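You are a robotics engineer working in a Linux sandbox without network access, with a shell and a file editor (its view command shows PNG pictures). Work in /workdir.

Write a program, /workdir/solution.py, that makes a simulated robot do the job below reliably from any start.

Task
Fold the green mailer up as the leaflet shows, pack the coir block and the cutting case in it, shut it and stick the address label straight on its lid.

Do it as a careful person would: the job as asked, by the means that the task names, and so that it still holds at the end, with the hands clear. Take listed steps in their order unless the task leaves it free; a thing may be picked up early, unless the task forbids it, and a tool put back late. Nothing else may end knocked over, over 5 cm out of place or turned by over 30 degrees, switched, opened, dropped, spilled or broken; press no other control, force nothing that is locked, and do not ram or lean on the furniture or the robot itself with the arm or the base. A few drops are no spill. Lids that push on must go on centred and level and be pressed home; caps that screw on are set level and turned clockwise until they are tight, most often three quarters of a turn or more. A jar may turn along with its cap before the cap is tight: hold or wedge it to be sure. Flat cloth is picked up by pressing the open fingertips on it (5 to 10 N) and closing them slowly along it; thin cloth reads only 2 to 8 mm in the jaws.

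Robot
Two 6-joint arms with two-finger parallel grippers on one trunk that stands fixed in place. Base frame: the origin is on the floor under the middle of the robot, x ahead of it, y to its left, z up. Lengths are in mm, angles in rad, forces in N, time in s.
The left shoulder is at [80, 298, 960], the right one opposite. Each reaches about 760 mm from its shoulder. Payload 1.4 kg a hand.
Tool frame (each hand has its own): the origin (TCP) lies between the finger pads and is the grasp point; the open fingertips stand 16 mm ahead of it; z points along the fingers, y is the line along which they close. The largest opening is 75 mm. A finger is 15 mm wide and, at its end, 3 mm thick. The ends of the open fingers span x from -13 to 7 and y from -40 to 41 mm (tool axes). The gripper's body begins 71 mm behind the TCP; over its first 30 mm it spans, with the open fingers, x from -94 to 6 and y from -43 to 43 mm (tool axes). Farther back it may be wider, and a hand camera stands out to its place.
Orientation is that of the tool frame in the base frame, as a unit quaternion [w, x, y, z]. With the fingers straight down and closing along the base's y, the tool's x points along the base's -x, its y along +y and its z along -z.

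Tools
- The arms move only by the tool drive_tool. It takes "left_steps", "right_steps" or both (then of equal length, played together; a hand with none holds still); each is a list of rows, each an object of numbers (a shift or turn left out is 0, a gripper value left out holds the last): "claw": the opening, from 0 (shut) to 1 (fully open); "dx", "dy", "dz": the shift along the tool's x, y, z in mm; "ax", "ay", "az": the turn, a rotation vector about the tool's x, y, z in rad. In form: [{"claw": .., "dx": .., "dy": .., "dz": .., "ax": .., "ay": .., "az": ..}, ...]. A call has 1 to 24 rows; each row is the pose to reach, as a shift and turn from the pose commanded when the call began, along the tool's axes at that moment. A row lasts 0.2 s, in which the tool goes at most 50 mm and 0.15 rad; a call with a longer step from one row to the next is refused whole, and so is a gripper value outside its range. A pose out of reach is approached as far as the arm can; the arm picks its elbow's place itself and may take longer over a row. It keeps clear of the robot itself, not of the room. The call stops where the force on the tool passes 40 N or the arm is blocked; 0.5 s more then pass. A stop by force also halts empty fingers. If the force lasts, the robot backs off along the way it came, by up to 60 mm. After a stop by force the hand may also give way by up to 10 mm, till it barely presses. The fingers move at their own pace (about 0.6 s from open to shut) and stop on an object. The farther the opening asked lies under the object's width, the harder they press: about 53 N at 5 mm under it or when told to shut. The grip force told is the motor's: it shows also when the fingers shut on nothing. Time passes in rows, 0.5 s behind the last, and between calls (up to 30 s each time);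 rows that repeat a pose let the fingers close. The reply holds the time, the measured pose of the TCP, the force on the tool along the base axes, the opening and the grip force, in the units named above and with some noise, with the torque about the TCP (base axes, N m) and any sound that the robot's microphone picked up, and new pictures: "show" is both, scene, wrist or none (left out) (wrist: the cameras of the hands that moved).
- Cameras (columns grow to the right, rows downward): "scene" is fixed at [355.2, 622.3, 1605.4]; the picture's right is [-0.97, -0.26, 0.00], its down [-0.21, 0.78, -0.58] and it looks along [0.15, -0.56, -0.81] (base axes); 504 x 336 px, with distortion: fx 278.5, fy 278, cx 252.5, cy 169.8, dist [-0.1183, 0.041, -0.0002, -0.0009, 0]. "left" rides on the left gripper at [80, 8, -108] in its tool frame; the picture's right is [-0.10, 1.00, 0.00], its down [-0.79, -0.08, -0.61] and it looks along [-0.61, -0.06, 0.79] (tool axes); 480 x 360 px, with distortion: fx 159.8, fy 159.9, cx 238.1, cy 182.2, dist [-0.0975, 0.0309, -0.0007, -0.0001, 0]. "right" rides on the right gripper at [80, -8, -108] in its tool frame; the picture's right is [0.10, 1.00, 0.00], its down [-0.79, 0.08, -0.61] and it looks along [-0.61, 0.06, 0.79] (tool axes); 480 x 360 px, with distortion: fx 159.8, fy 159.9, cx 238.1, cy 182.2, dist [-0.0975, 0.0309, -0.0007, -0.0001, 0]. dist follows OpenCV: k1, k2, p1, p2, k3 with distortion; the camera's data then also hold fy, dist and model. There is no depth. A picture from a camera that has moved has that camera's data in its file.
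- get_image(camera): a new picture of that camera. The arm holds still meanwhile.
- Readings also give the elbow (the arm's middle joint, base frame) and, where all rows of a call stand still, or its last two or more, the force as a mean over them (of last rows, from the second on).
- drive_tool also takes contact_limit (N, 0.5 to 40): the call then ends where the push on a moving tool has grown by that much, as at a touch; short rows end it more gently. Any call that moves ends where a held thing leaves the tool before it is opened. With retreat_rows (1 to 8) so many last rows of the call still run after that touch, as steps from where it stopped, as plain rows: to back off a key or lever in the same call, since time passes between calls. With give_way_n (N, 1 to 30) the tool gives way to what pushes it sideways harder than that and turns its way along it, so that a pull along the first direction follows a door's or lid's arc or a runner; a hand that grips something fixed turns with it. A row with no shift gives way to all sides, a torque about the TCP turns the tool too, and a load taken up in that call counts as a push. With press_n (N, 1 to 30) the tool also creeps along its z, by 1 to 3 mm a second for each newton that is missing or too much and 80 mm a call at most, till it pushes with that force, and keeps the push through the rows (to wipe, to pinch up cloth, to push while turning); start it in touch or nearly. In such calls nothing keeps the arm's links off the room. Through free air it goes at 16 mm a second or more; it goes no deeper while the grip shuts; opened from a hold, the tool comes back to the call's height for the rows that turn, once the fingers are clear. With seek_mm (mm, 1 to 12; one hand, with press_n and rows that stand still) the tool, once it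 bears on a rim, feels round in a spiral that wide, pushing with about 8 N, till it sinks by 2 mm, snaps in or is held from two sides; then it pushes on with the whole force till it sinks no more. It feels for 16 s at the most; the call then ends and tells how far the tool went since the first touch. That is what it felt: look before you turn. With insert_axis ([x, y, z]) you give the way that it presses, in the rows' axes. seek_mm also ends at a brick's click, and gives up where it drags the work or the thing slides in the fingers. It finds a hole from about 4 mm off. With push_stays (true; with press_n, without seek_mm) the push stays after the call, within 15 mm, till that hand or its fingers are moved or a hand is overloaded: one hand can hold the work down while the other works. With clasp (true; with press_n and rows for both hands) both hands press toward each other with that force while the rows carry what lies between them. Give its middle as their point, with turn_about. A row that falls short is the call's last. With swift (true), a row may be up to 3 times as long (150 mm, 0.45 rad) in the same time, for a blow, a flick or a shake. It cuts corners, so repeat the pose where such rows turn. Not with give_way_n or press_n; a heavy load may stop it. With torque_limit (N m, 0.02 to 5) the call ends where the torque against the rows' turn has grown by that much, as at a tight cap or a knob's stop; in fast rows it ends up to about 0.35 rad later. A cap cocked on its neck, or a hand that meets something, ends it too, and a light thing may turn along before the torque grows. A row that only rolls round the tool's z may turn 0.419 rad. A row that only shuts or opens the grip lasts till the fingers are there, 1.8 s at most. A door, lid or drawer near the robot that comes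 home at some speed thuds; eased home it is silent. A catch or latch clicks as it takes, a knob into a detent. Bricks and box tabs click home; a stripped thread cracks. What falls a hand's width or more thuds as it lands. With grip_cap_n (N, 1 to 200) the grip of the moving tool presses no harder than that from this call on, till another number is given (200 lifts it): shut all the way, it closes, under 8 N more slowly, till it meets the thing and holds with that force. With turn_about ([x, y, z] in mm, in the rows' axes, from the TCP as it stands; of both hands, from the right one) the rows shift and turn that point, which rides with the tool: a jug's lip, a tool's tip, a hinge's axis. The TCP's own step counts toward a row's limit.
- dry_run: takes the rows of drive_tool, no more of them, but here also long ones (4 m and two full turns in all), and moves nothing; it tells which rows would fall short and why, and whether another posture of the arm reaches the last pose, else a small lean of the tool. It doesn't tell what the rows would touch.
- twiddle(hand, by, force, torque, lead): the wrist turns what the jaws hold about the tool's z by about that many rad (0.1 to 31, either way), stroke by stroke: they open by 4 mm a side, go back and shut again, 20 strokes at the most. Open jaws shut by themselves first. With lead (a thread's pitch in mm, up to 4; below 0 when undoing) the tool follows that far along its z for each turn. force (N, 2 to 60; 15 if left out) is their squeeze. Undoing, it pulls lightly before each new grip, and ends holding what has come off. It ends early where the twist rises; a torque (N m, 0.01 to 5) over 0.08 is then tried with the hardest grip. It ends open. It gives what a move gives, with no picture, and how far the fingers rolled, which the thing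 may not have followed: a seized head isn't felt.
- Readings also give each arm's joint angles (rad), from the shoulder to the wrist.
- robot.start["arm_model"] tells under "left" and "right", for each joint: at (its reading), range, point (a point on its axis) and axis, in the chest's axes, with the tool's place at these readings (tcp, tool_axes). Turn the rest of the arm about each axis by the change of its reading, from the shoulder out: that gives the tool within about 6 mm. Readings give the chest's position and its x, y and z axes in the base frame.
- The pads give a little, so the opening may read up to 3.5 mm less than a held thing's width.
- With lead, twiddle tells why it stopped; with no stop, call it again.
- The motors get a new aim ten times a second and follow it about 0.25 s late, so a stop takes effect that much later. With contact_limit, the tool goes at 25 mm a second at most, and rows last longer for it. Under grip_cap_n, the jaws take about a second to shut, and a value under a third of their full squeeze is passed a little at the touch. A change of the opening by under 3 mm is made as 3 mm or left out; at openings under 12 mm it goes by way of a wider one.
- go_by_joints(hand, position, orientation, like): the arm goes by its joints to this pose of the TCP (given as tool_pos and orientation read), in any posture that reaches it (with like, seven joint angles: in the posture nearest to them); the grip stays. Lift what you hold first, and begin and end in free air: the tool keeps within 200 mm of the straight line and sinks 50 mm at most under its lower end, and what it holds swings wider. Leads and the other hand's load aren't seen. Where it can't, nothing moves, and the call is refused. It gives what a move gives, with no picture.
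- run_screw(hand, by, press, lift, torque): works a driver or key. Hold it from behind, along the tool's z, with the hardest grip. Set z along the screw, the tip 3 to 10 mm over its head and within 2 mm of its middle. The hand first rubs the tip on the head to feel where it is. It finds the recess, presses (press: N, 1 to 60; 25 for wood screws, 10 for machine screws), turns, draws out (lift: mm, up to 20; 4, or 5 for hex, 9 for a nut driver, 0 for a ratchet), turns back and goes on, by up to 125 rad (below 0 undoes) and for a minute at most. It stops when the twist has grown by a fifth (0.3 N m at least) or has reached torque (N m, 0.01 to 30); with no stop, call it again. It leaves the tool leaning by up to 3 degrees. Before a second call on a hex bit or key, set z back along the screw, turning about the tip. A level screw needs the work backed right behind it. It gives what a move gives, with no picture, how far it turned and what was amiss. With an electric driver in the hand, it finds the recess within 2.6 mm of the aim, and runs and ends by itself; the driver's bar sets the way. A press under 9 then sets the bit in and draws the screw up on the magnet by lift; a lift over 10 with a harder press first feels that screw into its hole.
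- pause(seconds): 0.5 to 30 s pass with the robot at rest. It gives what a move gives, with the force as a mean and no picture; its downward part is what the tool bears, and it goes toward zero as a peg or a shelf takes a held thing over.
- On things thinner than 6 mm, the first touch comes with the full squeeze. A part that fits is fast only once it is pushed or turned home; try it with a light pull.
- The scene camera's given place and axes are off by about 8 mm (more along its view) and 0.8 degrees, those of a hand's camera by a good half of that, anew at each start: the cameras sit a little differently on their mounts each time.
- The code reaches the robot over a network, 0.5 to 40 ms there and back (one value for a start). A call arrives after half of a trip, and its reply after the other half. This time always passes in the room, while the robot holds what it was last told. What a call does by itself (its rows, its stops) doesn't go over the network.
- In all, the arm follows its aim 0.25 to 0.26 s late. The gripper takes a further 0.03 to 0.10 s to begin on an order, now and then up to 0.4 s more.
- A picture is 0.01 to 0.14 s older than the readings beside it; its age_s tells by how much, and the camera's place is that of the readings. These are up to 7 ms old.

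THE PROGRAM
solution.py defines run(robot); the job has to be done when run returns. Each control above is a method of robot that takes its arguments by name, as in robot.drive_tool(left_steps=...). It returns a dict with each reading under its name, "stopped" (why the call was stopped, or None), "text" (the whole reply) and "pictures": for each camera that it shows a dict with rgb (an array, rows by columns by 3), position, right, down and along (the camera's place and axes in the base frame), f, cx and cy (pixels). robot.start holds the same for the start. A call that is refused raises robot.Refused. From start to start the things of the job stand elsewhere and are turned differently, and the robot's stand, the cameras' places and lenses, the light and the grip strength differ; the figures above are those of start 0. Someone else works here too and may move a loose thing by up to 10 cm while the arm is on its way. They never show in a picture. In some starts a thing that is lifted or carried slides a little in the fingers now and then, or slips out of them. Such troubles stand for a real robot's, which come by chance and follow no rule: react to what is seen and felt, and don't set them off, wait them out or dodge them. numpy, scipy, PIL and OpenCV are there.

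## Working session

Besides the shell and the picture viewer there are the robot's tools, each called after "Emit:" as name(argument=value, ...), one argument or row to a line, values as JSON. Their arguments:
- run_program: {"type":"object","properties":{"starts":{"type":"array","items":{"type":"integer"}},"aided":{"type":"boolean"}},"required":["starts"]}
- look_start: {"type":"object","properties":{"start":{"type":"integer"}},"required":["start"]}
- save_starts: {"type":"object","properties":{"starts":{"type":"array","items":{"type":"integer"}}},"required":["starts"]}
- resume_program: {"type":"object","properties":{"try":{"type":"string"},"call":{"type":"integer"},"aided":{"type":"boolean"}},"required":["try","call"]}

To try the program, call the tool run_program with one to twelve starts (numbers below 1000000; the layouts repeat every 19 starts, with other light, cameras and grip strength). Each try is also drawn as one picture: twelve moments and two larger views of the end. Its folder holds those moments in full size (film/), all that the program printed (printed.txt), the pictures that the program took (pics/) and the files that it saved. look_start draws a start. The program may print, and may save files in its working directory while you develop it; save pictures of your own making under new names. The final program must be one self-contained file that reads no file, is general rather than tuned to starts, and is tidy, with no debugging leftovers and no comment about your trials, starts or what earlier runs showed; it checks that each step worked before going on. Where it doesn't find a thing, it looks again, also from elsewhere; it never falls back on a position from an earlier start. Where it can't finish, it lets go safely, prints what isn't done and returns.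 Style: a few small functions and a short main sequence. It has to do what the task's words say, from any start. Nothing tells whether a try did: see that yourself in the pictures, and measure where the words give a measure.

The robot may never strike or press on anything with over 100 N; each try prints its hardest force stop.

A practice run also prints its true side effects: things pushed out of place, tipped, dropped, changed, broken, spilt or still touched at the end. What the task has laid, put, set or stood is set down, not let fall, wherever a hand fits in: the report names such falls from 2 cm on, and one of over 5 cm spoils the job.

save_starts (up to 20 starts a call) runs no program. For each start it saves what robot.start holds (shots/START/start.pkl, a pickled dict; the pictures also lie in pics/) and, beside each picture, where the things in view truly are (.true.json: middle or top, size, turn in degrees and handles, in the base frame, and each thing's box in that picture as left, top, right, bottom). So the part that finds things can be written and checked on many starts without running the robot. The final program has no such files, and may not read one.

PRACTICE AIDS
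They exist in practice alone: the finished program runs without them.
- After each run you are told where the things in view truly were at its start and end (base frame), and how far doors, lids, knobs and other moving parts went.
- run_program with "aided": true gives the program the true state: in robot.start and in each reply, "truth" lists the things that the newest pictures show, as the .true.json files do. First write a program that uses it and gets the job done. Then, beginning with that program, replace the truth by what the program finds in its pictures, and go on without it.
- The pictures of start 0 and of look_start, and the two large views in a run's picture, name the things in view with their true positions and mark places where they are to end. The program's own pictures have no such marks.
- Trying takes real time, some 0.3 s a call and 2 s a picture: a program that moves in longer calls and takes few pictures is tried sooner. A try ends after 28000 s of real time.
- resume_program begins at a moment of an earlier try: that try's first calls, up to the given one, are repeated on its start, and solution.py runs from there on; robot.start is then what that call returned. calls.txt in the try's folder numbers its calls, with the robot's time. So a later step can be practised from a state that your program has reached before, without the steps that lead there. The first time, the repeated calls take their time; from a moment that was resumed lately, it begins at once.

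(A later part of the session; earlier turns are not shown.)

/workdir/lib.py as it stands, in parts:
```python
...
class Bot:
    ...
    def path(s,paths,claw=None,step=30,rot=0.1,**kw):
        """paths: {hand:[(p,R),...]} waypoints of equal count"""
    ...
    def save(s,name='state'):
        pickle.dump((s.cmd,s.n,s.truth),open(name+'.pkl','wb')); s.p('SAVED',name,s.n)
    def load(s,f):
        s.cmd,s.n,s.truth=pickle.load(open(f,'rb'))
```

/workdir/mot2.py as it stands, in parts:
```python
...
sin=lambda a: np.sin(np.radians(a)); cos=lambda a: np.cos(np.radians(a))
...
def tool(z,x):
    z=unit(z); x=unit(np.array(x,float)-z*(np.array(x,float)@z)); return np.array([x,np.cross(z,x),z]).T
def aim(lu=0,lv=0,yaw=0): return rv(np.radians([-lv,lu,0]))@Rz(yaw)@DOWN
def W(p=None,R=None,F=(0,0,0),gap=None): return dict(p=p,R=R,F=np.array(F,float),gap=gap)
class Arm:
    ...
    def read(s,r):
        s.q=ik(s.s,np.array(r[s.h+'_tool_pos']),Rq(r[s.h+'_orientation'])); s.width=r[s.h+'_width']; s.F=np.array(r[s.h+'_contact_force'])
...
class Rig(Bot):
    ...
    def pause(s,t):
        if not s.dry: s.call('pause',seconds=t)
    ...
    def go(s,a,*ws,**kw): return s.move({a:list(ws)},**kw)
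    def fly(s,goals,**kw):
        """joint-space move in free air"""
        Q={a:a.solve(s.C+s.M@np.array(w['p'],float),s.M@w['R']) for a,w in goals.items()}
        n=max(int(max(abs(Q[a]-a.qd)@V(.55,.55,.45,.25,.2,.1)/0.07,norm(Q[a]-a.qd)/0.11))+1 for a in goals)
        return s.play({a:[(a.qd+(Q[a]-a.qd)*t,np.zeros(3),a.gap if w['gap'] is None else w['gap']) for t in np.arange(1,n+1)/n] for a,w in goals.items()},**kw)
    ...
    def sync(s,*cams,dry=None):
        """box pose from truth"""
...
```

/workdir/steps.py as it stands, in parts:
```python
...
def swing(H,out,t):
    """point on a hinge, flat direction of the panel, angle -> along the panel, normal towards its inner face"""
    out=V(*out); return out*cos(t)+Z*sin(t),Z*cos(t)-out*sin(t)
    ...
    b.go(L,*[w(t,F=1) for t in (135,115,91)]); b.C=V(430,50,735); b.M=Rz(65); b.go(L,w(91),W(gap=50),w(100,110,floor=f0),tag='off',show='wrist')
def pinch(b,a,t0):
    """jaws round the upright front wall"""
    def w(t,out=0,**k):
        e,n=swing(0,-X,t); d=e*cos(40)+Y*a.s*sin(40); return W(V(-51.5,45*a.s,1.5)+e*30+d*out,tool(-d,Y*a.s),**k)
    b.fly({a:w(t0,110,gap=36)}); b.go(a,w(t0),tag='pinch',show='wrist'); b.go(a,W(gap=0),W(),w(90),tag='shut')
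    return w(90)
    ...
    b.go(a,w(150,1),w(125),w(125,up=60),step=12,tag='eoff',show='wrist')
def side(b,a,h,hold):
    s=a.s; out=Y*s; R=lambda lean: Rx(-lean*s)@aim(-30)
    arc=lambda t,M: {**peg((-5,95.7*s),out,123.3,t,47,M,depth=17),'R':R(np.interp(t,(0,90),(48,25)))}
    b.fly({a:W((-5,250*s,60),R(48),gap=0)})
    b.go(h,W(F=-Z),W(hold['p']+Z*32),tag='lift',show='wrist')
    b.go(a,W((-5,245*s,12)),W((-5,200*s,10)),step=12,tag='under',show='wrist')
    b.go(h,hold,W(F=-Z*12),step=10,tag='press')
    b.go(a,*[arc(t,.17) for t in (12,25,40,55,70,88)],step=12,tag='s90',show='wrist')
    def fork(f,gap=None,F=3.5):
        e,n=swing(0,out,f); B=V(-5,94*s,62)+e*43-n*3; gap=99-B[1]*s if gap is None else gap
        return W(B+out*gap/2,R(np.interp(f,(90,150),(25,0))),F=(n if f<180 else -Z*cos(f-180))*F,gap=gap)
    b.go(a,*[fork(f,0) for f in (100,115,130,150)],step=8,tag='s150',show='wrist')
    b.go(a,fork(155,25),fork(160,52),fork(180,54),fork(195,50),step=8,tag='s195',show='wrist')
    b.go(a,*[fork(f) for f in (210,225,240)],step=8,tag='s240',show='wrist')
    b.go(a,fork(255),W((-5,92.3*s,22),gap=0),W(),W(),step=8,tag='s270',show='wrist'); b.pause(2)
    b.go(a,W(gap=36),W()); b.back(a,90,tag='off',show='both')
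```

```bash
cd /workdir && cat kin2.py box.py dry.py scan.py sheet.py ll vis.py; cat runs/036_start0/log.txt
```

```text
from lib import *
UPPER,FORE,NECK,WRIST=264.,252.3,74.,V(-44,0,-166.6)
LO=np.radians([-150,-88,3,-74,-88,-118]); HI=np.radians([150,118,161,102,88,118])
def base(s): return V(60,300*s,960)
def rot(k,a):
    a=np.asarray(a,float); R=np.zeros(a.shape+(3,3)); i,j=(k+1)%3,(k+2)%3
    R[...,k,k]=1; R[...,i,i]=R[...,j,j]=np.cos(a); R[...,j,i]=np.sin(a); R[...,i,j]=-np.sin(a); return R
def fk(s,q):
    q=np.asarray(q); A=rot(2,q[...,0]); pts=[base(s)+0*A[...,0]]; pts.append(pts[0]+20*A[...,0]); F=A
    for k,l in ((1,UPPER),(2,FORE),(3,NECK)):
        F=F@rot(1,q[...,k]); pts.append(pts[-1]+l*F[...,2])
    R=F@rot(0,q[...,4])@rot(2,q[...,5])
    axes=[A[...,2],A[...,1],A[...,1],A[...,1],F[...,0],R[...,2]]
    return pts[-1]-R@WRIST,R,np.stack(pts+pts[-1:],-2),np.stack(axes,-2)
def ik(s,p,R):
    w=p+R@WRIST-base(s); q0=np.arctan2(w[...,1],w[...,0]); T=rot(2,-q0)@R; z=T[...,2]
    d=np.arctan2(z[...,0],z[...,2])%(2*np.pi); q4=-np.arcsin(z[...,1].clip(-1,1))
    r=np.hypot(w[...,0],w[...,1])-20-NECK*np.sin(d); h=w[...,2]-NECK*np.cos(d)
    c=(r*r+h*h-UPPER**2-FORE**2)/(2*UPPER*FORE); q2=np.arccos(c.clip(-1,1))-np.maximum(c-1,0)
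    q1=np.arctan2(r,h)-np.arctan2(FORE*np.sin(q2),UPPER+FORE*np.cos(q2))
    T=rot(0,-q4)@rot(1,-d)@T
    return np.stack([q0,q1,q2,d-q1-q2,q4,np.arctan2(T[...,1,0],T[...,0,0])],-1)
def margin(q): return np.degrees(np.minimum(q-LO,HI-q))
def room(s,q):
    p,R,P,_=fk(s,q); X=np.stack([p+R@V(84,0,-116),p+R@V(-36,0,-57),p+R@V(-20,0,-4),P[...,4,:]],-2)
    return (np.hypot((X[...,0]-159).clip(0),(abs(X[...,2]-824.5)-23.5).clip(0))-V(24,76,52,40)).min(-1)
if __name__=='__main__':
    for n in (0,3,7):
        st=pickle.load(open(f'/workdir/shots/{n}/start.pkl','rb'))
        for h,s in (('left',1),('right',-1)):
            k=Kin(st['arm_model'][h])
            for q in (k.at,V(.3,.9,1.3,-.5,1.,1.2),V(-.3,.5,2,.5,2.5,-1.5)):
                p,R=k.fk(q)[:2]; m=ik(s,p,R); print(h,np.degrees(q),np.degrees(m),np.linalg.norm(fk(s,m)[0]-p).round(3))
from lib import *
import cv2
def sym(h): return h+[(u,-v) for u,v in h[::-1]]
def symu(h): return h+[(-u,v) for u,v in h[::-1]]
EAR=[(54.5,92.4),(108,92.4),(106.3,116),(92.3,140),(58,140),(55,136)]
# name: parent, point on hinge, axis, outline
PAN={'floor':(None,(0,0),(0,1),sym([(-51.5,95.7),(51.5,95.7)])),
 'front':('floor',(-51.5,0),(0,1),sym([(-98.6,0.1),(-103.4,8.5),(-110,10.5),(-110,93),(-51.5,93)])),
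 'back':('floor',(51.5,0),(0,-1),sym([(51.5,93),(110.8,93)])),
 'lid':('back',(110.8,0),(0,-1),sym([(110.8,85),(210.2,85)])),
 'flap':('lid',(210.2,0),(0,-1),sym([(210.2,80),(241.7,80),(250.7,77.6),(258.6,71),(262.8,60)]))}
for n,s in (('L',1),('R',-1)):
    for k,par,v,o in (('fear','front',92.4,[(-u,v) for u,v in EAR]),('bear','back',92.4,EAR),('outer','floor',95.7,symu([(53,95.7),(53,154.8)])),
        ('top',n+'outer',154.8,symu([(50,154.8),(49.2,161.7)])),('inner',n+'top',161.7,symu([(49.2,161.7),(46,219),(9,219),(9,222)])),
        ('wing','lid',85,[(112,85),(118.6,103.4),(131.7,118.3),(154.3,134.3),(186,134.3),(203,85)])):
        PAN[n+k]=(par,(0,s*v),(s,0),[(u,s*v) for u,v in o])
def frames(ang):
    T={None:(np.eye(3),np.zeros(3))}
    for k,(par,o,ax,_) in PAN.items():
        R,t=T[par]; o=V(*o,1.5); Q=rv(V(*ax,0)*np.radians(ang.get(k,0))); T[k]=(R@Q,t+R@(o-Q@o))
    return T
def filled(o,d=5):
    o=np.array(o,np.float32); u,v=np.meshgrid(np.arange(o[:,0].min(),o[:,0].max(),d*2),np.arange(o[:,1].min(),o[:,1].max(),d*2))
    P=[p for p in zip(u.ravel(),v.ravel()) if cv2.pointPolygonTest(o,(float(p[0]),float(p[1])),False)>=0]
    for a,b in zip(o,np.roll(o,-1,0)): P+=list(np.linspace(a,b,int(np.linalg.norm(b-a)/d)+2))
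    return np.array(P)
FILL={k:filled(p[3]) for k,p in PAN.items()}
def panels(ang,fill=False):
    T=frames(ang); out={}
    for k,p in PAN.items():
        o=FILL[k] if fill else np.array(p[3],float); out[k]=np.c_[o,np.full(len(o),1.5)]@T[k][0].T+T[k][1]
    return out
#!/usr/bin/env python3
"""offline check of solution.py: joint margins, hand-hand and hand-table clearance, hand vs folded mailer (b.ang)"""
import sys,pickle,os,runpy
sys.path.insert(0,'/workdir')
from mot2 import *
from box import panels
from scipy.spatial import ConvexHull
def box(x,y,h): return np.array([(a,b,16-c) for a in x for b in y for c in h],float)
NAMES='tip+ fin+ tip- fin- plate motor cam stalk wrist fore'.split()
def parts(w):
    out=[]
    for g in (1,-1):
        f=lambda h,x,t: box((x,5),(g*w/2,g*(w/2+t)),(h,))
        out+=[np.vstack([f(0,-6,2.5),f(22,-24,5.5)]),np.vstack([f(22,-24,5.5),f(45,-48,15),f(65,-72,23),f(77,-95,23)])]
    return out+[box((-98,6),(-43,43),(77,100)),box((-72,-16),(-28,28),(100,225)),box((65,100),(-18,18),(112,152)),box((-16,70),(-5,5),(130,140))]
def dense(H):
    i,j=np.triu_indices(len(H),1); return np.vstack([H[i]+(H[j]-H[i])*t for t in (0,.2,.4,.6,.8,1)])
def hand(a,q,gap):
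    p,R,P,A=fk(a.s,q+a.off); Hs=[p+H@R.T for H in parts(gap)]
    cube=lambda c,r: c+r*np.array([(x,y,z) for x in(-1,1) for y in(-1,1) for z in(-1,1)])
    Hs+=[np.vstack([cube(P[4]+A[4]*40,26),cube(P[4]+A[4]*62,26)]),np.vstack([cube(P[3],28),cube(P[2],28)])]
    return [H@a.B.T+a.t for H in Hs]
def dist(Xp,H):
    E=ConvexHull(H).equations; return (Xp@E[:,:3].T+E[:,3]).max(1).min()
def gap(A,B):
    Xp=np.vstack([dense(H) for H in A]); return min(dist(Xp,H) for H in B)
def dry(s,qs,tag):
    N=len(next(iter(qs.values()))); g=1e9; low={a:1e9 for a in qs}; mar={a:(1e9,0) for a in qs}; hit={a:(99,'') for a in qs}; body={a:min(room(a.s,q[0]) for q in qs[a]) for a in qs}
    ang=getattr(s,'ang',None)
    if ang is not None: PP={k:s.C+v@s.M.T for k,v in panels(ang,fill=True).items() if k not in getattr(s,'skip',())}
    for i in list(range(0,N,2))+[N-1]:
        st={a:(qs[a][i][0],qs[a][i][2]) if a in qs else (a.qd,a.gap) for a in s.A.values()}
        H={a:hand(a,*st[a]) for a in st}; g=min(g,gap(H[s.L],H[s.R]),gap(H[s.R],H[s.L]))
        for a in qs:
            low[a]=min(low[a],min(h[:,2].min() for h in H[a][4:])-735)
            m=margin(st[a][0]); mar[a]=min(mar[a],(m.min(),m.argmin()))
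            if ang is not None:
                for n,h in zip(NAMES,H[a]):
                    E=ConvexHull(h).equations
                    for k,v in PP.items():
                        if v[:,2].max()>742: hit[a]=min(hit[a],((v@E[:,:3].T+E[:,3]).max(1).min()-1.5,n+'/'+k))
    for a in qs: a.q=a.qd
    print(f'{tag:8s} gap {g:4.0f}',*[f'| {a.h[0]} {s.here(a).round().astype(int)} low {low[a]:.0f} mar {mar[a][0]:.0f}(j{mar[a][1]})'+(f' BODY {body[a]:.0f}' if body[a]<25 else '')+(f' near {hit[a][0]:.0f} {hit[a][1]}' if hit[a][0]<15 else '') for a in qs])
class Fake: start=pickle.load(open('/workdir/shots/0/start.pkl','rb'))
if __name__=='__main__':
    Rig.dry=staticmethod(dry); os.chdir('/workdir/tmp'); runpy.run_path('/workdir/solution.py')['run'](Fake())
"""scan(step, xs, ys, yaws): joint margin / body room of a step over box poses"""
import sys; sys.path.insert(0,'/workdir')
from steps import *
import os; os.chdir('/workdir/tmp')
class Fake: start=pickle.load(open('/workdir/shots/0/start.pkl','rb'))
def rec(s,qs,tag):
    for a in qs:
        Q=np.array([q[0] for q in qs[a]]); a.q=a.qd
        if a in s.seen: m=margin(Q); s.m=min(s.m,(m.min(),a.h[0]+str(m.min(0).argmin()))); s.r_=min(s.r_,room(a.s,Q).min())
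        s.seen.add(a)
Rig.dry=staticmethod(rec)
def scan(step,xs,ys,yaws):
    for x in xs:
        print('x',x,'yaw',*[f'{w:9d}' for w in yaws])
        for y in ys:
            o=[]
            for w in yaws:
                b=Rig(Fake()); b.C=V(x,y,735); b.M=Rz(w); b.m=(99,''); b.r_=99; b.seen=set(); step(b); o.append(f'{b.m[0]:3.0f}{b.m[1]:2s}/{b.r_:3.0f}')
            print(f'   y{y:5d}',*o)
#!/usr/bin/env python3
"""sheet.py RUN cam [cols] [scale] [from] [to] [crop x0 y0 x1 y1] -> tmp/c.png"""
import sys,glob,cv2,numpy as np,os
run=sorted(glob.glob(f'/workdir/runs/{sys.argv[1]}*'))[-1] if sys.argv[1]!='last' else max(glob.glob('/workdir/runs/*'),key=lambda p:int(os.path.basename(p).split('_')[0]))
cam=sys.argv[2]; a=sys.argv[3:]
cols=int(a[0]) if a else 4; sc=float(a[1]) if len(a)>1 else 0.7
lo=int(a[2]) if len(a)>2 else 0; hi=int(a[3]) if len(a)>3 else 9999
fs=[f for f in sorted(glob.glob(run+'/pics/*.png')) if any(c in os.path.basename(f) for c in cam.split(',')) and lo<=int(os.path.basename(f).split('_')[0])<=hi]
ims=[]
for f in fs:
    im=cv2.imread(f)
    if len(a)>4: x0,y0,x1,y1=map(int,a[4:8]); im=im[y0:y1,x0:x1]
    else: im=cv2.copyMakeBorder(im,0,360-im.shape[0],0,504-im.shape[1],0)
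    im=cv2.resize(im,None,fx=sc,fy=sc,interpolation=cv2.INTER_AREA if sc<1 else cv2.INTER_CUBIC)
    cv2.putText(im,os.path.basename(f)[:-4],(3,14),0,0.5,(0,255,255),1); ims.append(im)
while len(ims)%cols: ims.append(ims[0]*0)
if not ims: ims=[np.zeros((8,8,3),np.uint8)]*cols
cv2.imwrite('/workdir/tmp/c.png',np.vstack([np.hstack(ims[i:i+cols]) for i in range(0,len(ims),cols)]))
print(run,len(fs))
#!/bin/bash
d=$(ls -d /workdir/runs/* | sort -V | tail -1); [ -n "$1" ] && d=$(ls -d /workdir/runs/$1* | tail -1); echo $d; cut -c1-220 $d/log.txt | sed 's/  */ /g; s/\[ /[/g'
import numpy as np, cv2, json
from lib import *
def load(path):
    c=json.load(open(path+'.json')); c['rgb']=cv2.imread(path+'.png')[:,:,::-1].copy(); return c
def campose(c):
    R=np.array([c['right'],c['down'],c['along']],float).T
    return np.array(c['position'],float),Rot.from_matrix(R).as_matrix()
def proj(c,X,pose=None):
    p,R=pose or campose(c); Y=(np.asarray(X,float)-p)@R
    z=np.maximum(Y[...,2],1e-3); x=Y[...,0]/z; y=Y[...,1]/z; k1,k2,p1,p2,k3=c['dist']; r2=x*x+y*y
    g=1+k1*r2+k2*r2*r2
    return np.stack([c['f']*(x*g+2*p1*x*y+p2*(r2+2*x*x))+c['cx'],c['fy']*(y*g+p1*(r2+2*y*y)+2*p2*x*y)+c['cy']],-1)
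def rays(c,px,pose=None):
    p,R=pose or campose(c); px=np.asarray(px,float); xd=(px[...,0]-c['cx'])/c['f']; yd=(px[...,1]-c['cy'])/c['fy']
    k1,k2,p1,p2,k3=c['dist']; rd=np.hypot(xd,yd)+1e-9; x,y=xd,yd
    for i in range(8):
        r2=x*x+y*y; xx=xd-(2*p1*x*y+p2*(r2+2*x*x)); yy=yd-(p1*(r2+2*y*y)+2*p2*x*y); rd=np.hypot(xx,yy)+1e-9; r=np.sqrt(r2)+1e-9
        r=r-(r*(1+k1*r*r+k2*r**4)-rd)/(1+3*k1*r*r+5*k2*r**4); x=xx*r/rd; y=yy*r/rd
    return np.stack([x,y,np.ones_like(x)],-1)@R.T
def onplane(c,px,z,pose=None):
    p,R=pose or campose(c); d=rays(c,px,(p,R)); return p+d*((z-p[2])/d[...,2])[...,None]
def rectify(c,o,M,ur,vr,s,pose=None):
    u,v=np.meshgrid(np.arange(ur[0],ur[1],1/s),np.arange(vr[1],vr[0],-1/s))
    X=o+u[...,None]*M[:,0]+v[...,None]*M[:,1]; px=proj(c,X,pose).astype(np.float32)
    return cv2.remap(c['rgb'],px[...,0],px[...,1],cv2.INTER_CUBIC)
from scipy.ndimage import map_coordinates
from scipy.optimize import least_squares
def greenness(rgb):
    f=rgb.astype(np.float32); return (f[...,1]-np.maximum(f[...,0],f[...,2]))/(f[...,1]+15)
def sample(img,px):
    px=px.astype(np.float32); sh=px.shape[:-1]
    o=cv2.remap(img,px[...,0].reshape(sh[0],-1),px[...,1].reshape(sh[0],-1),cv2.INTER_LINEAR,borderMode=cv2.BORDER_REPLICATE)
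    return o.reshape(sh+img.shape[2:])
def find_edges(c,px,n,reach):
    """offset along n (px) of the nearest green-to-pale edge"""
    f=c['rgb'].astype(np.float32); t=np.arange(-reach-3,reach+3.1,0.5)
    prof=sample(f,px[:,None]+n[:,None]*t[None,:,None]); g=greenness(prof); br=prof[...,0]
    a,b=slice(0,-10),slice(10,None)
    ok=(g[:,a]>0.13)&(g[:,b]<0.09)&(br[:,b]>1.25*br[:,a])
    grad=np.gradient(br,axis=1)[:,5:-5]
    sc=np.where(ok,grad,0)*np.exp(-0.5*(t[5:-5]/(reach+1))**2); k=sc.argmax(1); i=np.arange(len(px))
    k=np.clip(k,1,sc.shape[1]-2); y0,y1,y2=grad[i,k-1],grad[i,k],grad[i,k+1]
    off=t[5:-5][k]+0.5*np.clip(0.5*(y0-y2)/np.minimum(y0-2*y1+y2,-1e-3),-1,1)
    h,w=f.shape[:2]
    return off,(sc.max(1)>1)&(px[:,0]>3)&(px[:,0]<w-4)&(px[:,1]>3)&(px[:,1]<h-4)
HALF=[[(-98.6,0),(-103.4,8.5),(-110,10.5),(-110,93)],[(-108,93),(-106.3,116),(-92.3,140),(-58,140)],[(-53,143),(-53,155.5)],[(-49.2,157),(-46,219),(-10,219)],
 [(10,219),(46,219),(49.2,157)],[(53,155.5),(53,143)],[(58,140),(92.3,140),(106.3,116),(107.5,100)],[(116,97),(118.6,103.4),(131.7,118.3),(154.3,134.3),(186,134.3),(202.2,88)],
 [(212,80),(241.7,80),(250.7,77.6),(258.6,71),(263,60),(263,0)]]
def outline(step=4):
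    P=[];N=[]
    for H in HALF:
        H=np.array(H,float)
        for a,b in zip(H,H[1:]):
            L=np.linalg.norm(b-a); n=max(1,int(L/step)); t=(np.arange(n)+.5)/n; d=(b-a)/L
            P.append(a+t[:,None]*(b-a)); N.append(np.tile([-d[1],d[0]],(n,1)))
    P=np.vstack(P);N=np.vstack(N); P=np.vstack([P,P*[1,-1]]);N=np.vstack([N,N*[1,-1]])
    return np.c_[P,np.full(len(P),3.)],np.c_[N,np.zeros(len(N))]
def upd(po,x): return po[0]+x[:3],rv(x[3:]/200)@po[1]
def meas(c,po,P,N,reach):
    px=proj(c,P,po); t=proj(c,P+np.cross([0,0,1],N)*0.5,po)-px; n=np.c_[t[:,1],-t[:,0]]; n/=np.linalg.norm(n,axis=1)[:,None]+1e-9
    n*=np.sign(((proj(c,P+N*0.5,po)-px)*n).sum(1))[:,None]
    off,ok=find_edges(c,px,n,reach); ok&=((P-po[0])@po[1])[:,2]>30
    return px+n*off[:,None],n,ok
def fit_flat(c,po,P=None,N=None,reaches=(20,20,12,12,8,5,3,2)):
    if P is None: P,N=outline()
    p0=po
    for reach in reaches:
        q,n,ok=meas(c,po,P,N,reach)
        def f(x):
            u=upd(po,x); return np.r_[((proj(c,P[ok],u)-q[ok])*n[ok]).sum(1),(u[0]-p0[0])*0.02*reach,lg(u[1]@p0[1].T)*200*0.01*reach]
        r=least_squares(f,np.zeros(6),loss='soft_l1',f_scale=reach/8,max_nfev=10)
        po=upd(po,r.x)
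    return po,ok.sum(),np.median(abs(r.fun))
75 pinch r [-55 -45  31] d [ 0  1 -2] f [-0.5 -0.9  1.3] w 36
    Rfront ear:-8 front:83 back:79 Lfront ear:-8 | box [427 151 736] 6.0 tilt 0
76 shut r [-52 -45  31] d [1 2 1] f [-0.2 -0.3  0.2] w 2
78 press r [-52 -45  31] d [-1  0 -4] f [-0.5 -1.1 -9.8] w 2
79 pic left front:90 Rfront ear:-8 back:77 Lfront ear:-8 | box [431  82 737] 0.0 tilt 0
80 pic right front:90 Rfront ear:-8 back:77 Lfront ear:-8 | box [431  82 737] 0.0 tilt 0
sync [431.4  82.  735. ] 0.0
SAVED s6 80
82 ear l [ 73 120  28] d [-2  0 -3] f [-0.8  1.   0.6] w 0
    Lback ear:4 front:90 Rfront ear:-8 back:77 Lfront ear:-8 | box [431  82 737] 0.0 tilt 0
83 e90 l [18 97 28] d [2 4 0] f [ 0.1 -3.  -1.1] w 0
    Lback ear:76 front:91 Rfront ear:-8 Lfront ear:-8 Llid wing:8 back:93 | box [433  79 738] -1.0 tilt 2
84 etop l [42 59 28] d [18  1 16] f [ 0.  -0.5  1. ] w 0
    Lback ear:90 front:93 Rfront ear:-8 back:51 Lfront ear:-8 | box [416  47 736] -3.0 tilt 0
86 eoff l [21 77 88] d [1 1 1] f [ 0.  -0.1 -0.2] w 0
    front:93 Rfront ear:-8 Lback ear:51 Lfront ear:-8 back:65 | box [416  47 736] -3.0 tilt 0
87 pic left front:93 Rfront ear:-8 Lback ear:51 Lfront ear:-8 back:65 | box [416  47 736] -3.0 tilt 0
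sync [415.8  46.6 735. ] -2.9
89 ear l [-73 120  28] d [2 0 0] f [0.  0.4 0.2] w 0
    Lfront ear:-8 front:94 Rfront ear:-8 Lback ear:51 back:65 | box [416  47 736] -3.0 tilt 0
90 e90 l [-18  97  28] d [-9 10 -1] f [ 1.5 -5.2 -3.6] w 0
    Lfront ear:52 front:93 Rfront ear:-8 Lback ear:51 back:65 | box [420  41 736] -4.0 tilt 0
91 etop l [-42  59  28] d [11 36 -1] f [ -2.9 -11.1  -7.9] w 0
    Lfront ear:59 front:93 Rfront ear:-8 Lback ear:51 back:66 | box [420  34 736] -3.0 tilt 0
93 eoff l [-21  77  88] d [ 2  6 -1] f [ 0.1 -1.3 -0.8] w 0
    front:93 Rfront ear:-8 Lfront ear:60 Lback ear:51 back:66 | box [420  33 737] -4.0 tilt 0
94 pic left front:93 Rfront ear:-8 Lfront ear:60 Lback ear:51 back:66 | box [420  33 737] -4.0 tilt 0
sync [420.2  33.  735. ] -3.4
SAVED s7 94
```

View /workdir/start0/pics/000_scene.png

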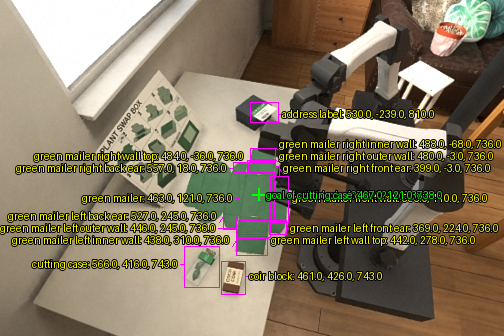

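```bash
cd /workdir && ./sheet.py 036 left 3 1.0 81 94; ls runs/036_start0 runs/036_start0/pics runs/036_start0/film
```

```text
/workdir/runs/036_start0 0
runs/036_start0:
calls.txt
film
film.png
log.txt
pics
printed.txt
s6.pkl
s7.pkl
solution.py

runs/036_start0/film:
00_101s.png
01_110s.png
02_116s.png
03_123s.png
04_130s.png
05_139s.png
06_148s.png
07_157s.png
08_166s.png
09_175s.png
10_186s.png
11_193s.png

runs/036_start0/pics:
104_right.json
104_right.png
106_right.json
106_right.png
111_left.json
111_left.png
112_right.json
112_right.png
114_left.json
114_left.png
115_left.json
115_left.png
117_left.json
117_left.png
119_left.json
119_left.png
121_left.json
121_left.png
123_left.json
123_left.png
124_left.json
124_left.png
125_left.json
125_left.png
128_left.json
128_left.png
129_left.json
129_left.png
```

View /workdir/tmp/c.png

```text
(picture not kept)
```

```bash
cd /workdir && ./sheet.py 036 left 3 1.0 111 129
```

```text
/workdir/runs/036_start0 11
```

View /workdir/tmp/c.png

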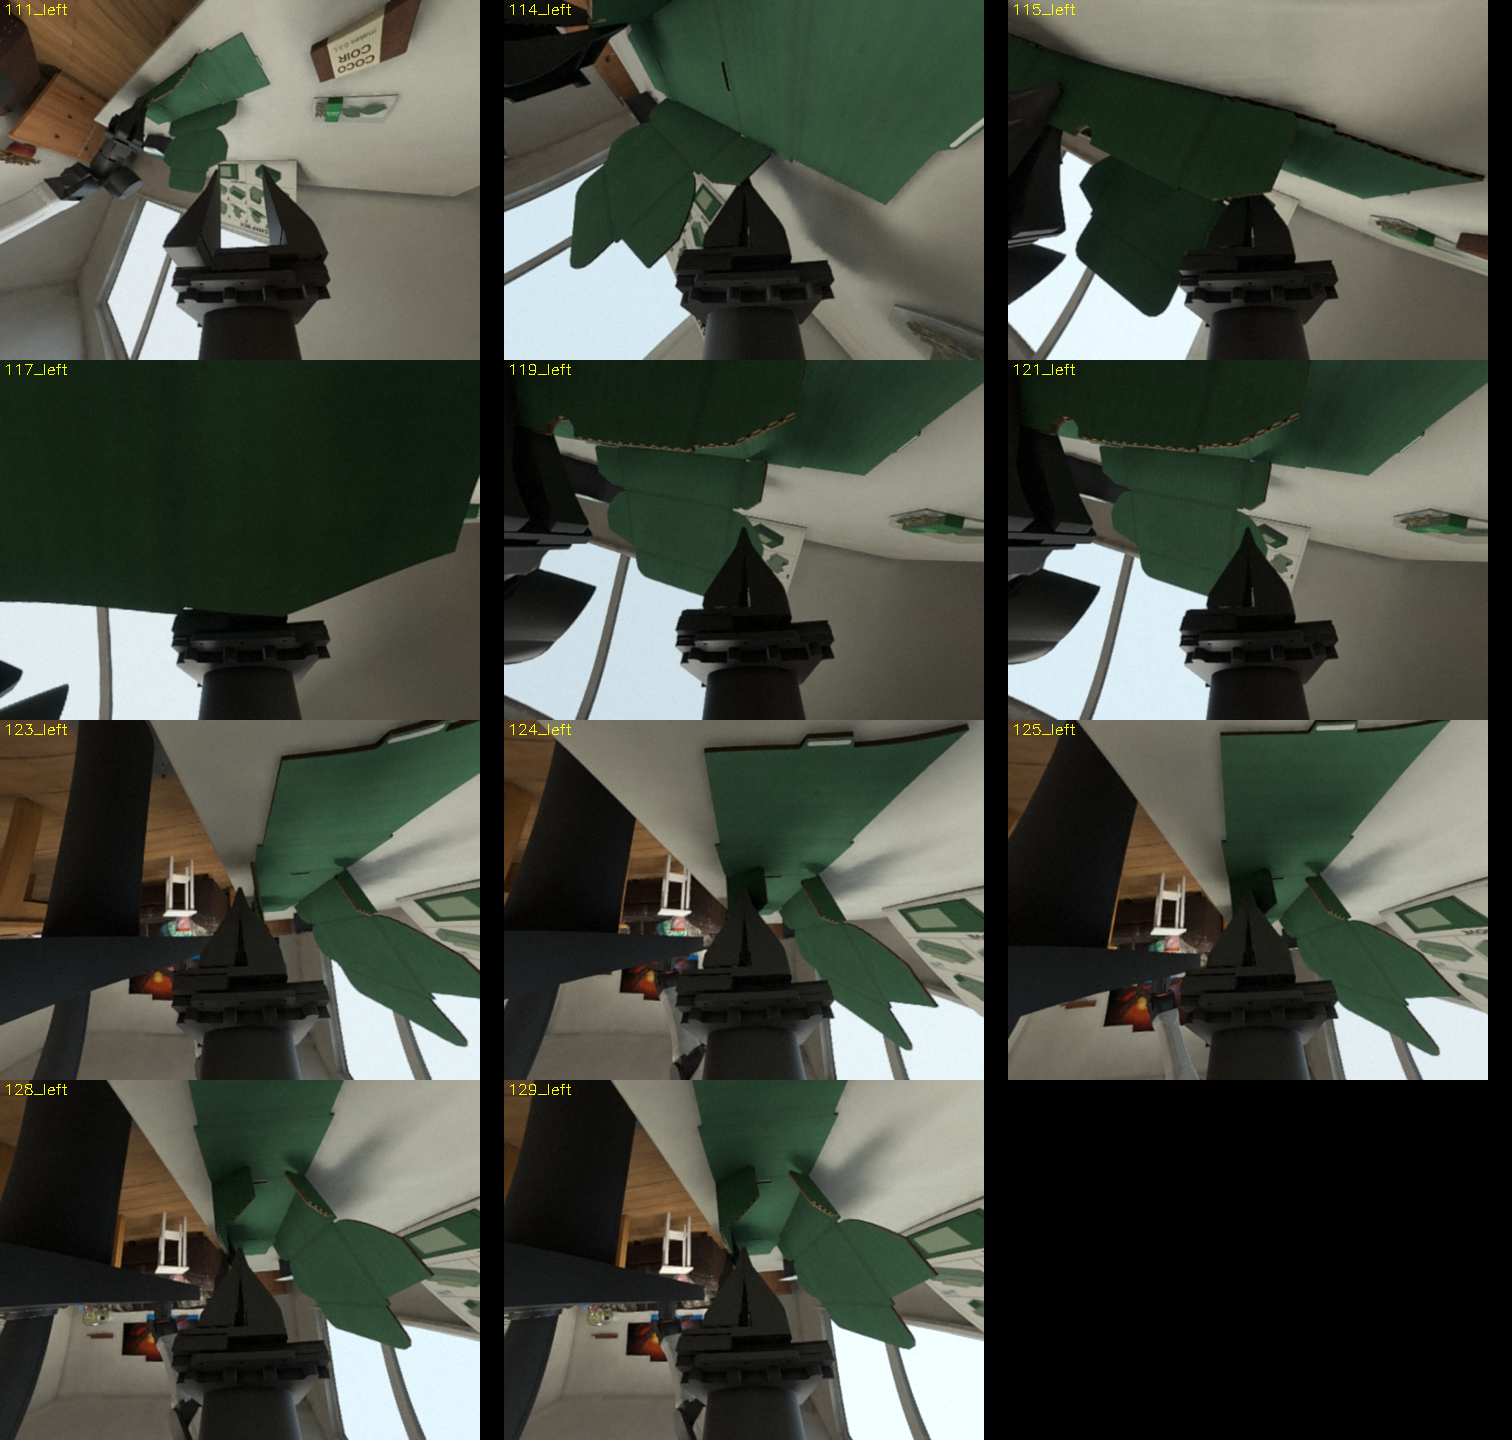

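```bash
cd /workdir && python3 - <<'E'
import re
s=open('steps.py').read()
a=s.index('def pinch('); z=s.index('def side(')
s=s[:a]+'''def upright(a,t,out=0,**k):
    e,n=swing(0,-X,t); d=e*cos(40)+Y*a.s*sin(40); return W(V(-51.5,45*a.s,1.5)+e*30+d*out,tool(-d,Y*a.s),**k)
def pinch(b,a,t0):
    """jaws round the upright front wall"""
    b.fly({a:upright(a,t0,110,gap=36)}); b.go(a,upright(a,t0),tag='pinch',show='wrist'); b.go(a,W(gap=0),W(),upright(a,82),tag='shut')
def ear(b,a,g,wa,top=150):
    """g: -1 front, +1 back"""
    s=a.s; ew,nw=swing(0,X*g,wa); H=V(51.5*g,92.4*s,1.5)+ew*32
    def w(t,F=0,r=35,up=0,off=5):
        e=Y*s*cos(t)+nw*sin(t); n=nw*cos(t)-Y*s*sin(t)
        return W(H+e*r-n*off+Z*up,aim(np.interp(t,(0,90),(3,-20) if g>0 else (-12,-5)),40*s,90*s),F=n*F,gap=0)
    b.fly({a:w(-5,r=100,up=70,off=12)}); b.go(a,w(-5,r=60,up=10,off=12),w(-5,off=12),tag='ear',show='wrist')
    b.go(a,*[w(t,2.3) for t in (0,25,50)],step=10,tag='e50',show='wrist')
    b.go(a,*[w(t,2.3) for t in (70,90)],step=10,tag='e90',show='wrist')
    b.go(a,*[w(t,2.3) for t in (110,130,top)],step=10,tag='etop',show='wrist'); b.pause(4)
    b.go(a,w(125,1),w(100),w(90,off=40,up=50),step=12,tag='eoff',show='wrist')
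'''+s[z:]
open('steps.py','w').write(s)
E
cat > solution.py <<'E'
import sys
sys.path.insert(0,'/workdir')
from steps import *
def run(robot):
    b=Rig(robot); b.load('/workdir/runs/036_start0/s6.pkl')
    b.go(b.R,upright(b.R,82,F=-Z*10),tag='press')
    b.ang=dict(front=82,back=78); b.skip=('Lbear','Lfear')
    ear(b,b.L,1,78); ear(b,b.L,-1,82); b.sync('left'); b.save('s7')
E
./dry.py
```

```text
press    gap  154 | r [-56 -45  31] low 50 mar 58(j2)
         gap  150 | l [ 78 191  99] low 92 mar 15(j3)
ear      gap  110 | l [ 73 126  30] low 24 mar 20(j3)
e50      gap   95 | l [ 35 119  38] low 26 mar 30(j5)
e90      gap   74 | l [24 97 40] low 20 mar 22(j5)
etop     gap   51 | l [37 65 37] low 17 mar 15(j5) near 11 plate/Lwing
eoff     gap   57 | l [ 24 132  90] low 18 mar 16(j5)
         gap  122 | l [-76 191 100] low 71 mar 32(j5)
ear      gap  107 | l [-71 126  31] low 18 mar 36(j5)
e50      gap  103 | l [-33 119  36] low 19 mar 33(j5)
e90      gap   91 | l [-21  97  38] low 28 mar 29(j5)
etop     gap   69 | l [-34  65  36] low 29 mar 22(j5) near 8 fin+/front
eoff     gap   73 | l [-21 132  88] low 29 mar 23(j5) near 14 fin+/front
```

```bash
cd /workdir && sed -i 's/np.interp(t,(0,90),(3,-20) if g>0 else (-12,-5))/np.interp(t,(0,90,150),(3,-20,-29) if g>0 else (-12,-5,0))/' steps.py && ./dry.py | grep -E "near|BODY|etop"
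```

```text
etop     gap   51 | l [37 65 37] low 8 mar 11(j5) near 13 tip-/back
etop     gap   69 | l [-34  65  36] low 31 mar 24(j5) near 11 fin+/front
```

Emit:
resume_program(
  try="036",
  call=80,
  aided=true,
)

```text
refused: try: one of 024_start0, 025_start0, 026_start0, 027_start0, 028_start0, 029_start0, 030_start0, 032_start0, 033_start0, 034_start0, 035_start0, 036_start0
```

Emit:
resume_program(
  try="036_start0",
  call=80,
  aided=true,
)

```text
start 0: the program ran to its end; ended at 193 s after 16 calls; force stops 0; side effects: swap box front is still touched; picture: runs/037_start0/film.png
truly, at the start (base frame, mm): green mailer middle [463.0, 121.0, 736.0], turned -82.0 degrees; coir block middle [461.0, 426.0, 743.0], turned -86.0 degrees; green mailer inside top [467.0, 121.0, 738.0], turned -82.0 degrees; cutting case middle [566.0, 416.0, 743.0], turned 76.0 degrees; address label middle [530.0, -239.0, 810.0], turned -115.0 degrees; green mailer right front ear middle [399.0, -3.0, 736.0], turned to -0.0 degrees (shut 90.0, open 0.0); green mailer front wall middle [383.0, 110.0, 736.0], turned to 0.0 degrees (shut 90.0, open 0.0); green mailer right outer wall middle [480.0, -3.0, 736.0], turned to -0.0 degrees (shut 90.0, open 0.0); green mailer left front ear middle [369.0, 224.0, 736.0], turned to -0.0 degrees (shut 90.0, open 0.0); green mailer right wall top middle [484.0, -36.0, 736.0], turned to -0.0 degrees (shut 90.0, open 0.0); green mailer right inner wall middle [488.0, -68.0, 736.0], turned to -0.0 degrees (shut 90.0, open 0.0); green mailer left wall top middle [442.0, 278.0, 736.0], turned to -0.0 degrees (shut 90.0, open 0.0); green mailer left inner wall middle [438.0, 310.0, 736.0], turned to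 -0.0 degrees (shut 90.0, open 0.0); green mailer left outer wall middle [446.0, 245.0, 736.0], turned to -0.0 degrees (shut 90.0, open 0.0); green mailer right back ear middle [557.0, 18.0, 736.0], turned to 0.0 degrees (shut 90.0, open 0.0); green mailer left back ear middle [527.0, 245.0, 736.0], turned to 0.0 degrees (shut 90.0, open 0.0)
truly, at the end (base frame, mm): green mailer middle [429.0, 79.0, 737.0], turned -90.0 degrees; coir block middle [461.0, 426.0, 743.0], turned -86.0 degrees; green mailer inside top [433.0, 79.0, 738.0], turned -90.0 degrees; cutting case middle [566.0, 416.0, 743.0], turned 76.0 degrees; address label middle [530.0, -239.0, 810.0], turned -115.0 degrees; green mailer front wall middle [374.0, 79.0, 765.0], turned to 82.1 degrees (shut 90.0, open 0.0); green mailer right front ear middle [371.0, -36.0, 764.0], turned to -8.1 degrees (shut 90.0, open 0.0); green mailer left front ear middle [396.0, 170.0, 767.0], turned to 94.1 degrees (shut 90.0, open 0.0); green mailer right outer wall middle [429.0, -47.0, 737.0], turned to 0.6 degrees (shut 90.0, open 0.0); green mailer left lid wing middle [503.0, 185.0, 843.0], turned to -0.7 degrees (shut 90.0, open 0.0); green mailer left wall top middle [429.0, 237.0, 737.0], turned to 0.1 degrees (shut 90.0, open 0.0); green mailer left outer wall middle [429.0, 204.0, 737.0], turned to 0.1 degrees (shut 90.0, open 0.0); green mailer left back ear middle [483.0, 193.0, 765.0], turned to 9.7 degrees (shut 90.0, open 0.0); green mailer left inner wall middle [429.0, 269.0, 737.0], turned to -0.1 degrees (shut 90.0, open 0.0); green mailer right wall top middle [429.0, -80.0, 737.0], turned to 0.0 degrees (shut 90.0, open 0.0); green mailer back wall middle [487.0, 79.0, 766.0], turned to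 78.1 degrees (shut 90.0, open 0.0)
truly, parts that move: green mailer right front ear turns from 90 (shut) to 0 (open) degrees: -0 at the start, -8.1 to -0 on the way, -8.1 at the end; green mailer front wall turns from 90 (shut) to 0 (open) degrees: 0 at the start, 0 to 90.6 on the way, 82.1 at the end; green mailer right outer wall turns from 90 (shut) to 0 (open) degrees: -0 at the start, -0 to 1.8 on the way, 0.6 at the end; green mailer left front ear turns from 90 (shut) to 0 (open) degrees: -0 at the start, -8.1 to 162.7 on the way, 94.1 at the end; green mailer right wall top turns from 90 (shut) to 0 (open) degrees: -0 at the start, -0 to -0 on the way, 0 at the end; green mailer right inner wall turns from 90 (shut) to 0 (open) degrees: -0 at the start, -0 to -0 on the way, -0 at the end; green mailer left wall top turns from 90 (shut) to 0 (open) degrees: -0 at the start, -0.4 to 0.1 on the way, 0.1 at the end; green mailer left inner wall turns from 90 (shut) to 0 (open) degrees: -0 at the start, -0.6 to -0 on the way, -0.1 at the end
```

```bash
cd /workdir && ./ll && ./sheet.py last left 4 0.7
```

```text
/workdir/runs/037_start0
81 press r [-56 -45 31] d [-2 0 -3] f [-0. -0.7 -8.6] w 2
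83 ear l [73 126 30] d [0 2 -2] f [0.2 -0.3 0.2] w 0
 front:82 Rfront ear:-8 back:77 | box [431 82 736] 0.0 tilt 0
84 e50 l [35 119 38] d [3 2 0] f [-1.5 -2.2 0. ] w 0
 Lback ear:25 front:89 Rfront ear:-8 Lfront ear:-8 back:94 | box [431 82 742] 0.0 tilt 6
85 e90 l [24 97 40] d [16 13 5] f [-0.3 -6.5 -1.9] w 0
 Lback ear:24 front:91 Rfront ear:-8 Lfront ear:-8 back:96 | box [431 82 744] 0.0 tilt 8
86 etop l [37 65 37] d [23 24 6] f [2.1 -8.2 -3.3] w 0
 Lback ear:19 front:82 Rfront ear:-8 back:97 Lfront ear:-8 | box [431 77 736] -1.0 tilt 0
88 eoff l [24 132 90] d [-1 0 1] f [0.2 -0.6 -0.1] w 0
 front:82 Rfront ear:-8 Lback ear:10 Lfront ear:-8 back:78 | box [428 80 737] 1.0 tilt 0
90 ear l [-71 126 31] d [-1 -1 -2] f [-1.5 2.1 1.3] w 0
 Lfront ear:-6 front:82 Rfront ear:-8 Lback ear:10 back:78 | box [428 80 736] 1.0 tilt 0
91 e50 l [-33 119 36] d [1 -2 2] f [1.6 -1.2 -0.3] w 0
 Lfront ear:55 front:82 Rfront ear:-8 Lback ear:10 back:78 | box [429 79 737] 0.0 tilt 0
92 e90 l [-21 97 38] d [-1 -3 0] f [-0.1 -0.6 0.3] w 0
 Lfront ear:92 front:82 Rfront ear:-8 Lback ear:10 back:78 | box [429 79 737] 0.0 tilt 0
93 etop l [-34 65 36] d [-12 -3 -3] f [-0.7 0.3 0.4] w 0
 Lfront ear:162 front:82 Rfront ear:-8 Lback ear:10 back:78 | box [429 79 737] 0.0 tilt 0
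95 eoff l [-21 132 88] d [-1 0 1] f [-0.4 -0.1 0. ] w 0
 front:82 Rfront ear:-8 Lfront ear:94 Lback ear:10 back:78 | box [429 79 737] 0.0 tilt 0
96 pic left front:82 Rfront ear:-8 Lfront ear:94 Lback ear:10 back:78 | box [429 79 737] 0.0 tilt 0
sync [429.2 79. 735. ] 0.0
SAVED s7 96
/workdir/runs/037_start0 11
```

```bash
cd /workdir && python3 - <<'E'
s=open('steps.py').read()
a=s.index('def ear('); z=s.index('def side(')
s=s[:a]+'''def ear(b,a,g,wa,top=146):
    """g: -1 front, +1 back"""
    s=a.s; ew,nw=swing(0,X*g,wa); H=V(51.5*g,92.4*s,1.5)+ew*14
    def w(t,F=0,r=38,up=0,off=5):
        e=Y*s*cos(t)+nw*sin(t); n=nw*cos(t)-Y*s*sin(t); f=lambda *v: np.interp(t,(0,90,150),v)
        return W(H+e*r-n*off+Z*up,aim(f(3,-18,-27),30*s,f(65,75,88)*s) if g>0 else aim(f(-12,-5,3),30*s,88*s),F=n*F,gap=0)
    b.fly({a:w(-5,r=100,up=90,off=14)}); b.go(a,w(-5,r=60,up=15,off=14),w(-5,off=14),tag='ear',show='wrist')
    b.go(a,w(0,2),w(25,2),w(50,1.2),step=10,tag='e50',show='wrist')
    b.go(a,*[w(t,1.2) for t in (70,90)],step=10,tag='e90',show='wrist')
    b.go(a,*[w(t,1.2) for t in (110,130,top)],step=10,tag='etop',show='wrist'); b.pause(4)
    b.go(a,w(125,1),w(100),w(80),w(80,off=40,up=70),step=12,tag='eoff',show='wrist')
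'''+s[z:]
open('steps.py','w').write(s)
E
./dry.py
```

```text
press    gap  154 | r [-56 -45  31] low 50 mar 58(j2)
         gap  157 | l [ 77 191 100] low 113 mar 15(j3)
ear      gap   85 | l [ 71 129  12] low 25 mar 20(j3) near 9 cam/Lwing
e50      gap   85 | l [ 29 121  21] low 26 mar 38(j3) near 8 plate/Lwing
e90      gap   64 | l [17 97 23] low 29 mar 35(j5)
etop     gap   36 | l [30 64 20] low 15 mar 15(j5) near 14 plate/front
eoff     gap   39 | l [ 25 138  92] low 18 mar 18(j5) near 14 plate/front
         gap  116 | l [-76 191 102] low 101 mar 44(j2)
ear      gap   92 | l [-71 129  13] low 21 mar 33(j5)
e50      gap   86 | l [-28 121  19] low 22 mar 31(j5)
e90      gap   68 | l [-16  97  21] low 31 mar 27(j5)
etop     gap   40 | l [-28  64  19] low 35 mar 22(j5) near 14 fin+/front
eoff     gap   44 | l [-23 138  90] low 34 mar 23(j5)
```

```bash
cd /workdir && sed -i 's/aim(f(3,-18,-27),30\*s,/aim(f(3,-18,-27),f(37,33,30)*s,/' steps.py && cat > solution.py <<'E'
import sys
sys.path.insert(0,'/workdir')
from steps import *
def run(robot):
    b=Rig(robot); b.load('/workdir/runs/036_start0/s6.pkl')
    b.go(b.R,upright(b.R,82,F=-Z*10),tag='press')
    b.ang=dict(front=82,back=78); b.skip=('Lbear','Lfear')
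    ear(b,b.L,1,78); ear(b,b.L,-1,82); b.sync('left'); b.save('s7')
    b.ang=dict(front=82,back=78,Lbear=85,Lfear=85); b.skip=()
    side(b,b.L,b.R,upright(b.R,82))
E
./dry.py
```

```text
press    gap  154 | r [-56 -45  31] low 50 mar 58(j2)
         gap  155 | l [ 77 191 100] low 97 mar 12(j3)
ear      gap  100 | l [ 71 129  12] low 9 mar 17(j3) near 12 cam/Lwing
e50      gap   95 | l [ 29 121  21] low 10 mar 37(j3) near 13 plate/Lwing
e90      gap   70 | l [17 97 23] low 22 mar 36(j5)
etop     gap   36 | l [30 64 20] low 15 mar 15(j5) near 14 plate/front
eoff     gap   41 | l [ 25 138  92] low 17 mar 18(j5) near 14 plate/front
         gap  122 | l [-76 191 102] low 95 mar 44(j2)
ear      gap   92 | l [-71 129  13] low 21 mar 33(j5)
e50      gap   86 | l [-28 121  19] low 22 mar 31(j5)
e90      gap   68 | l [-16  97  21] low 31 mar 27(j5)
etop     gap   40 | l [-28  64  19] low 35 mar 22(j5) near 14 fin+/front
eoff     gap   44 | l [-23 138  90] low 34 mar 23(j5)
         gap  116 | l [ -5 250  60] low 71 mar 32(j4)
lift     gap  176 | r [-56 -45  63] low 50 mar 58(j2) near -2 fin-/front
under    gap  168 | l [ -5 200  10] low 21 mar 32(j4)
press    gap  165 | r [-56 -45  31] low 50 mar 58(j2) near -3 fin+/front
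s90      gap   84 | l [ -5 103 108] low 23 mar 37(j4)
s150     gap   26 | l [-5 58 86] low 133 mar 44(j2)
s195     gap   29 | l [-5 77 54] low 101 mar 50(j2) near 4 tip+/Lfear
s240     gap   39 | l [-5 84 26] low 73 mar 47(j2) near 1 fin+/Lfear
s270     gap   56 | l [-5 92 22] low 68 mar 46(j2) near -5 fin+/Lfear
         gap   57 | l [-5 92 22] low 69 mar 46(j2) near 3 tip+/Lfear
off      gap   49 | l [-50  92 100] low 69 mar 42(j2) near 12 fin+/Lbear
```

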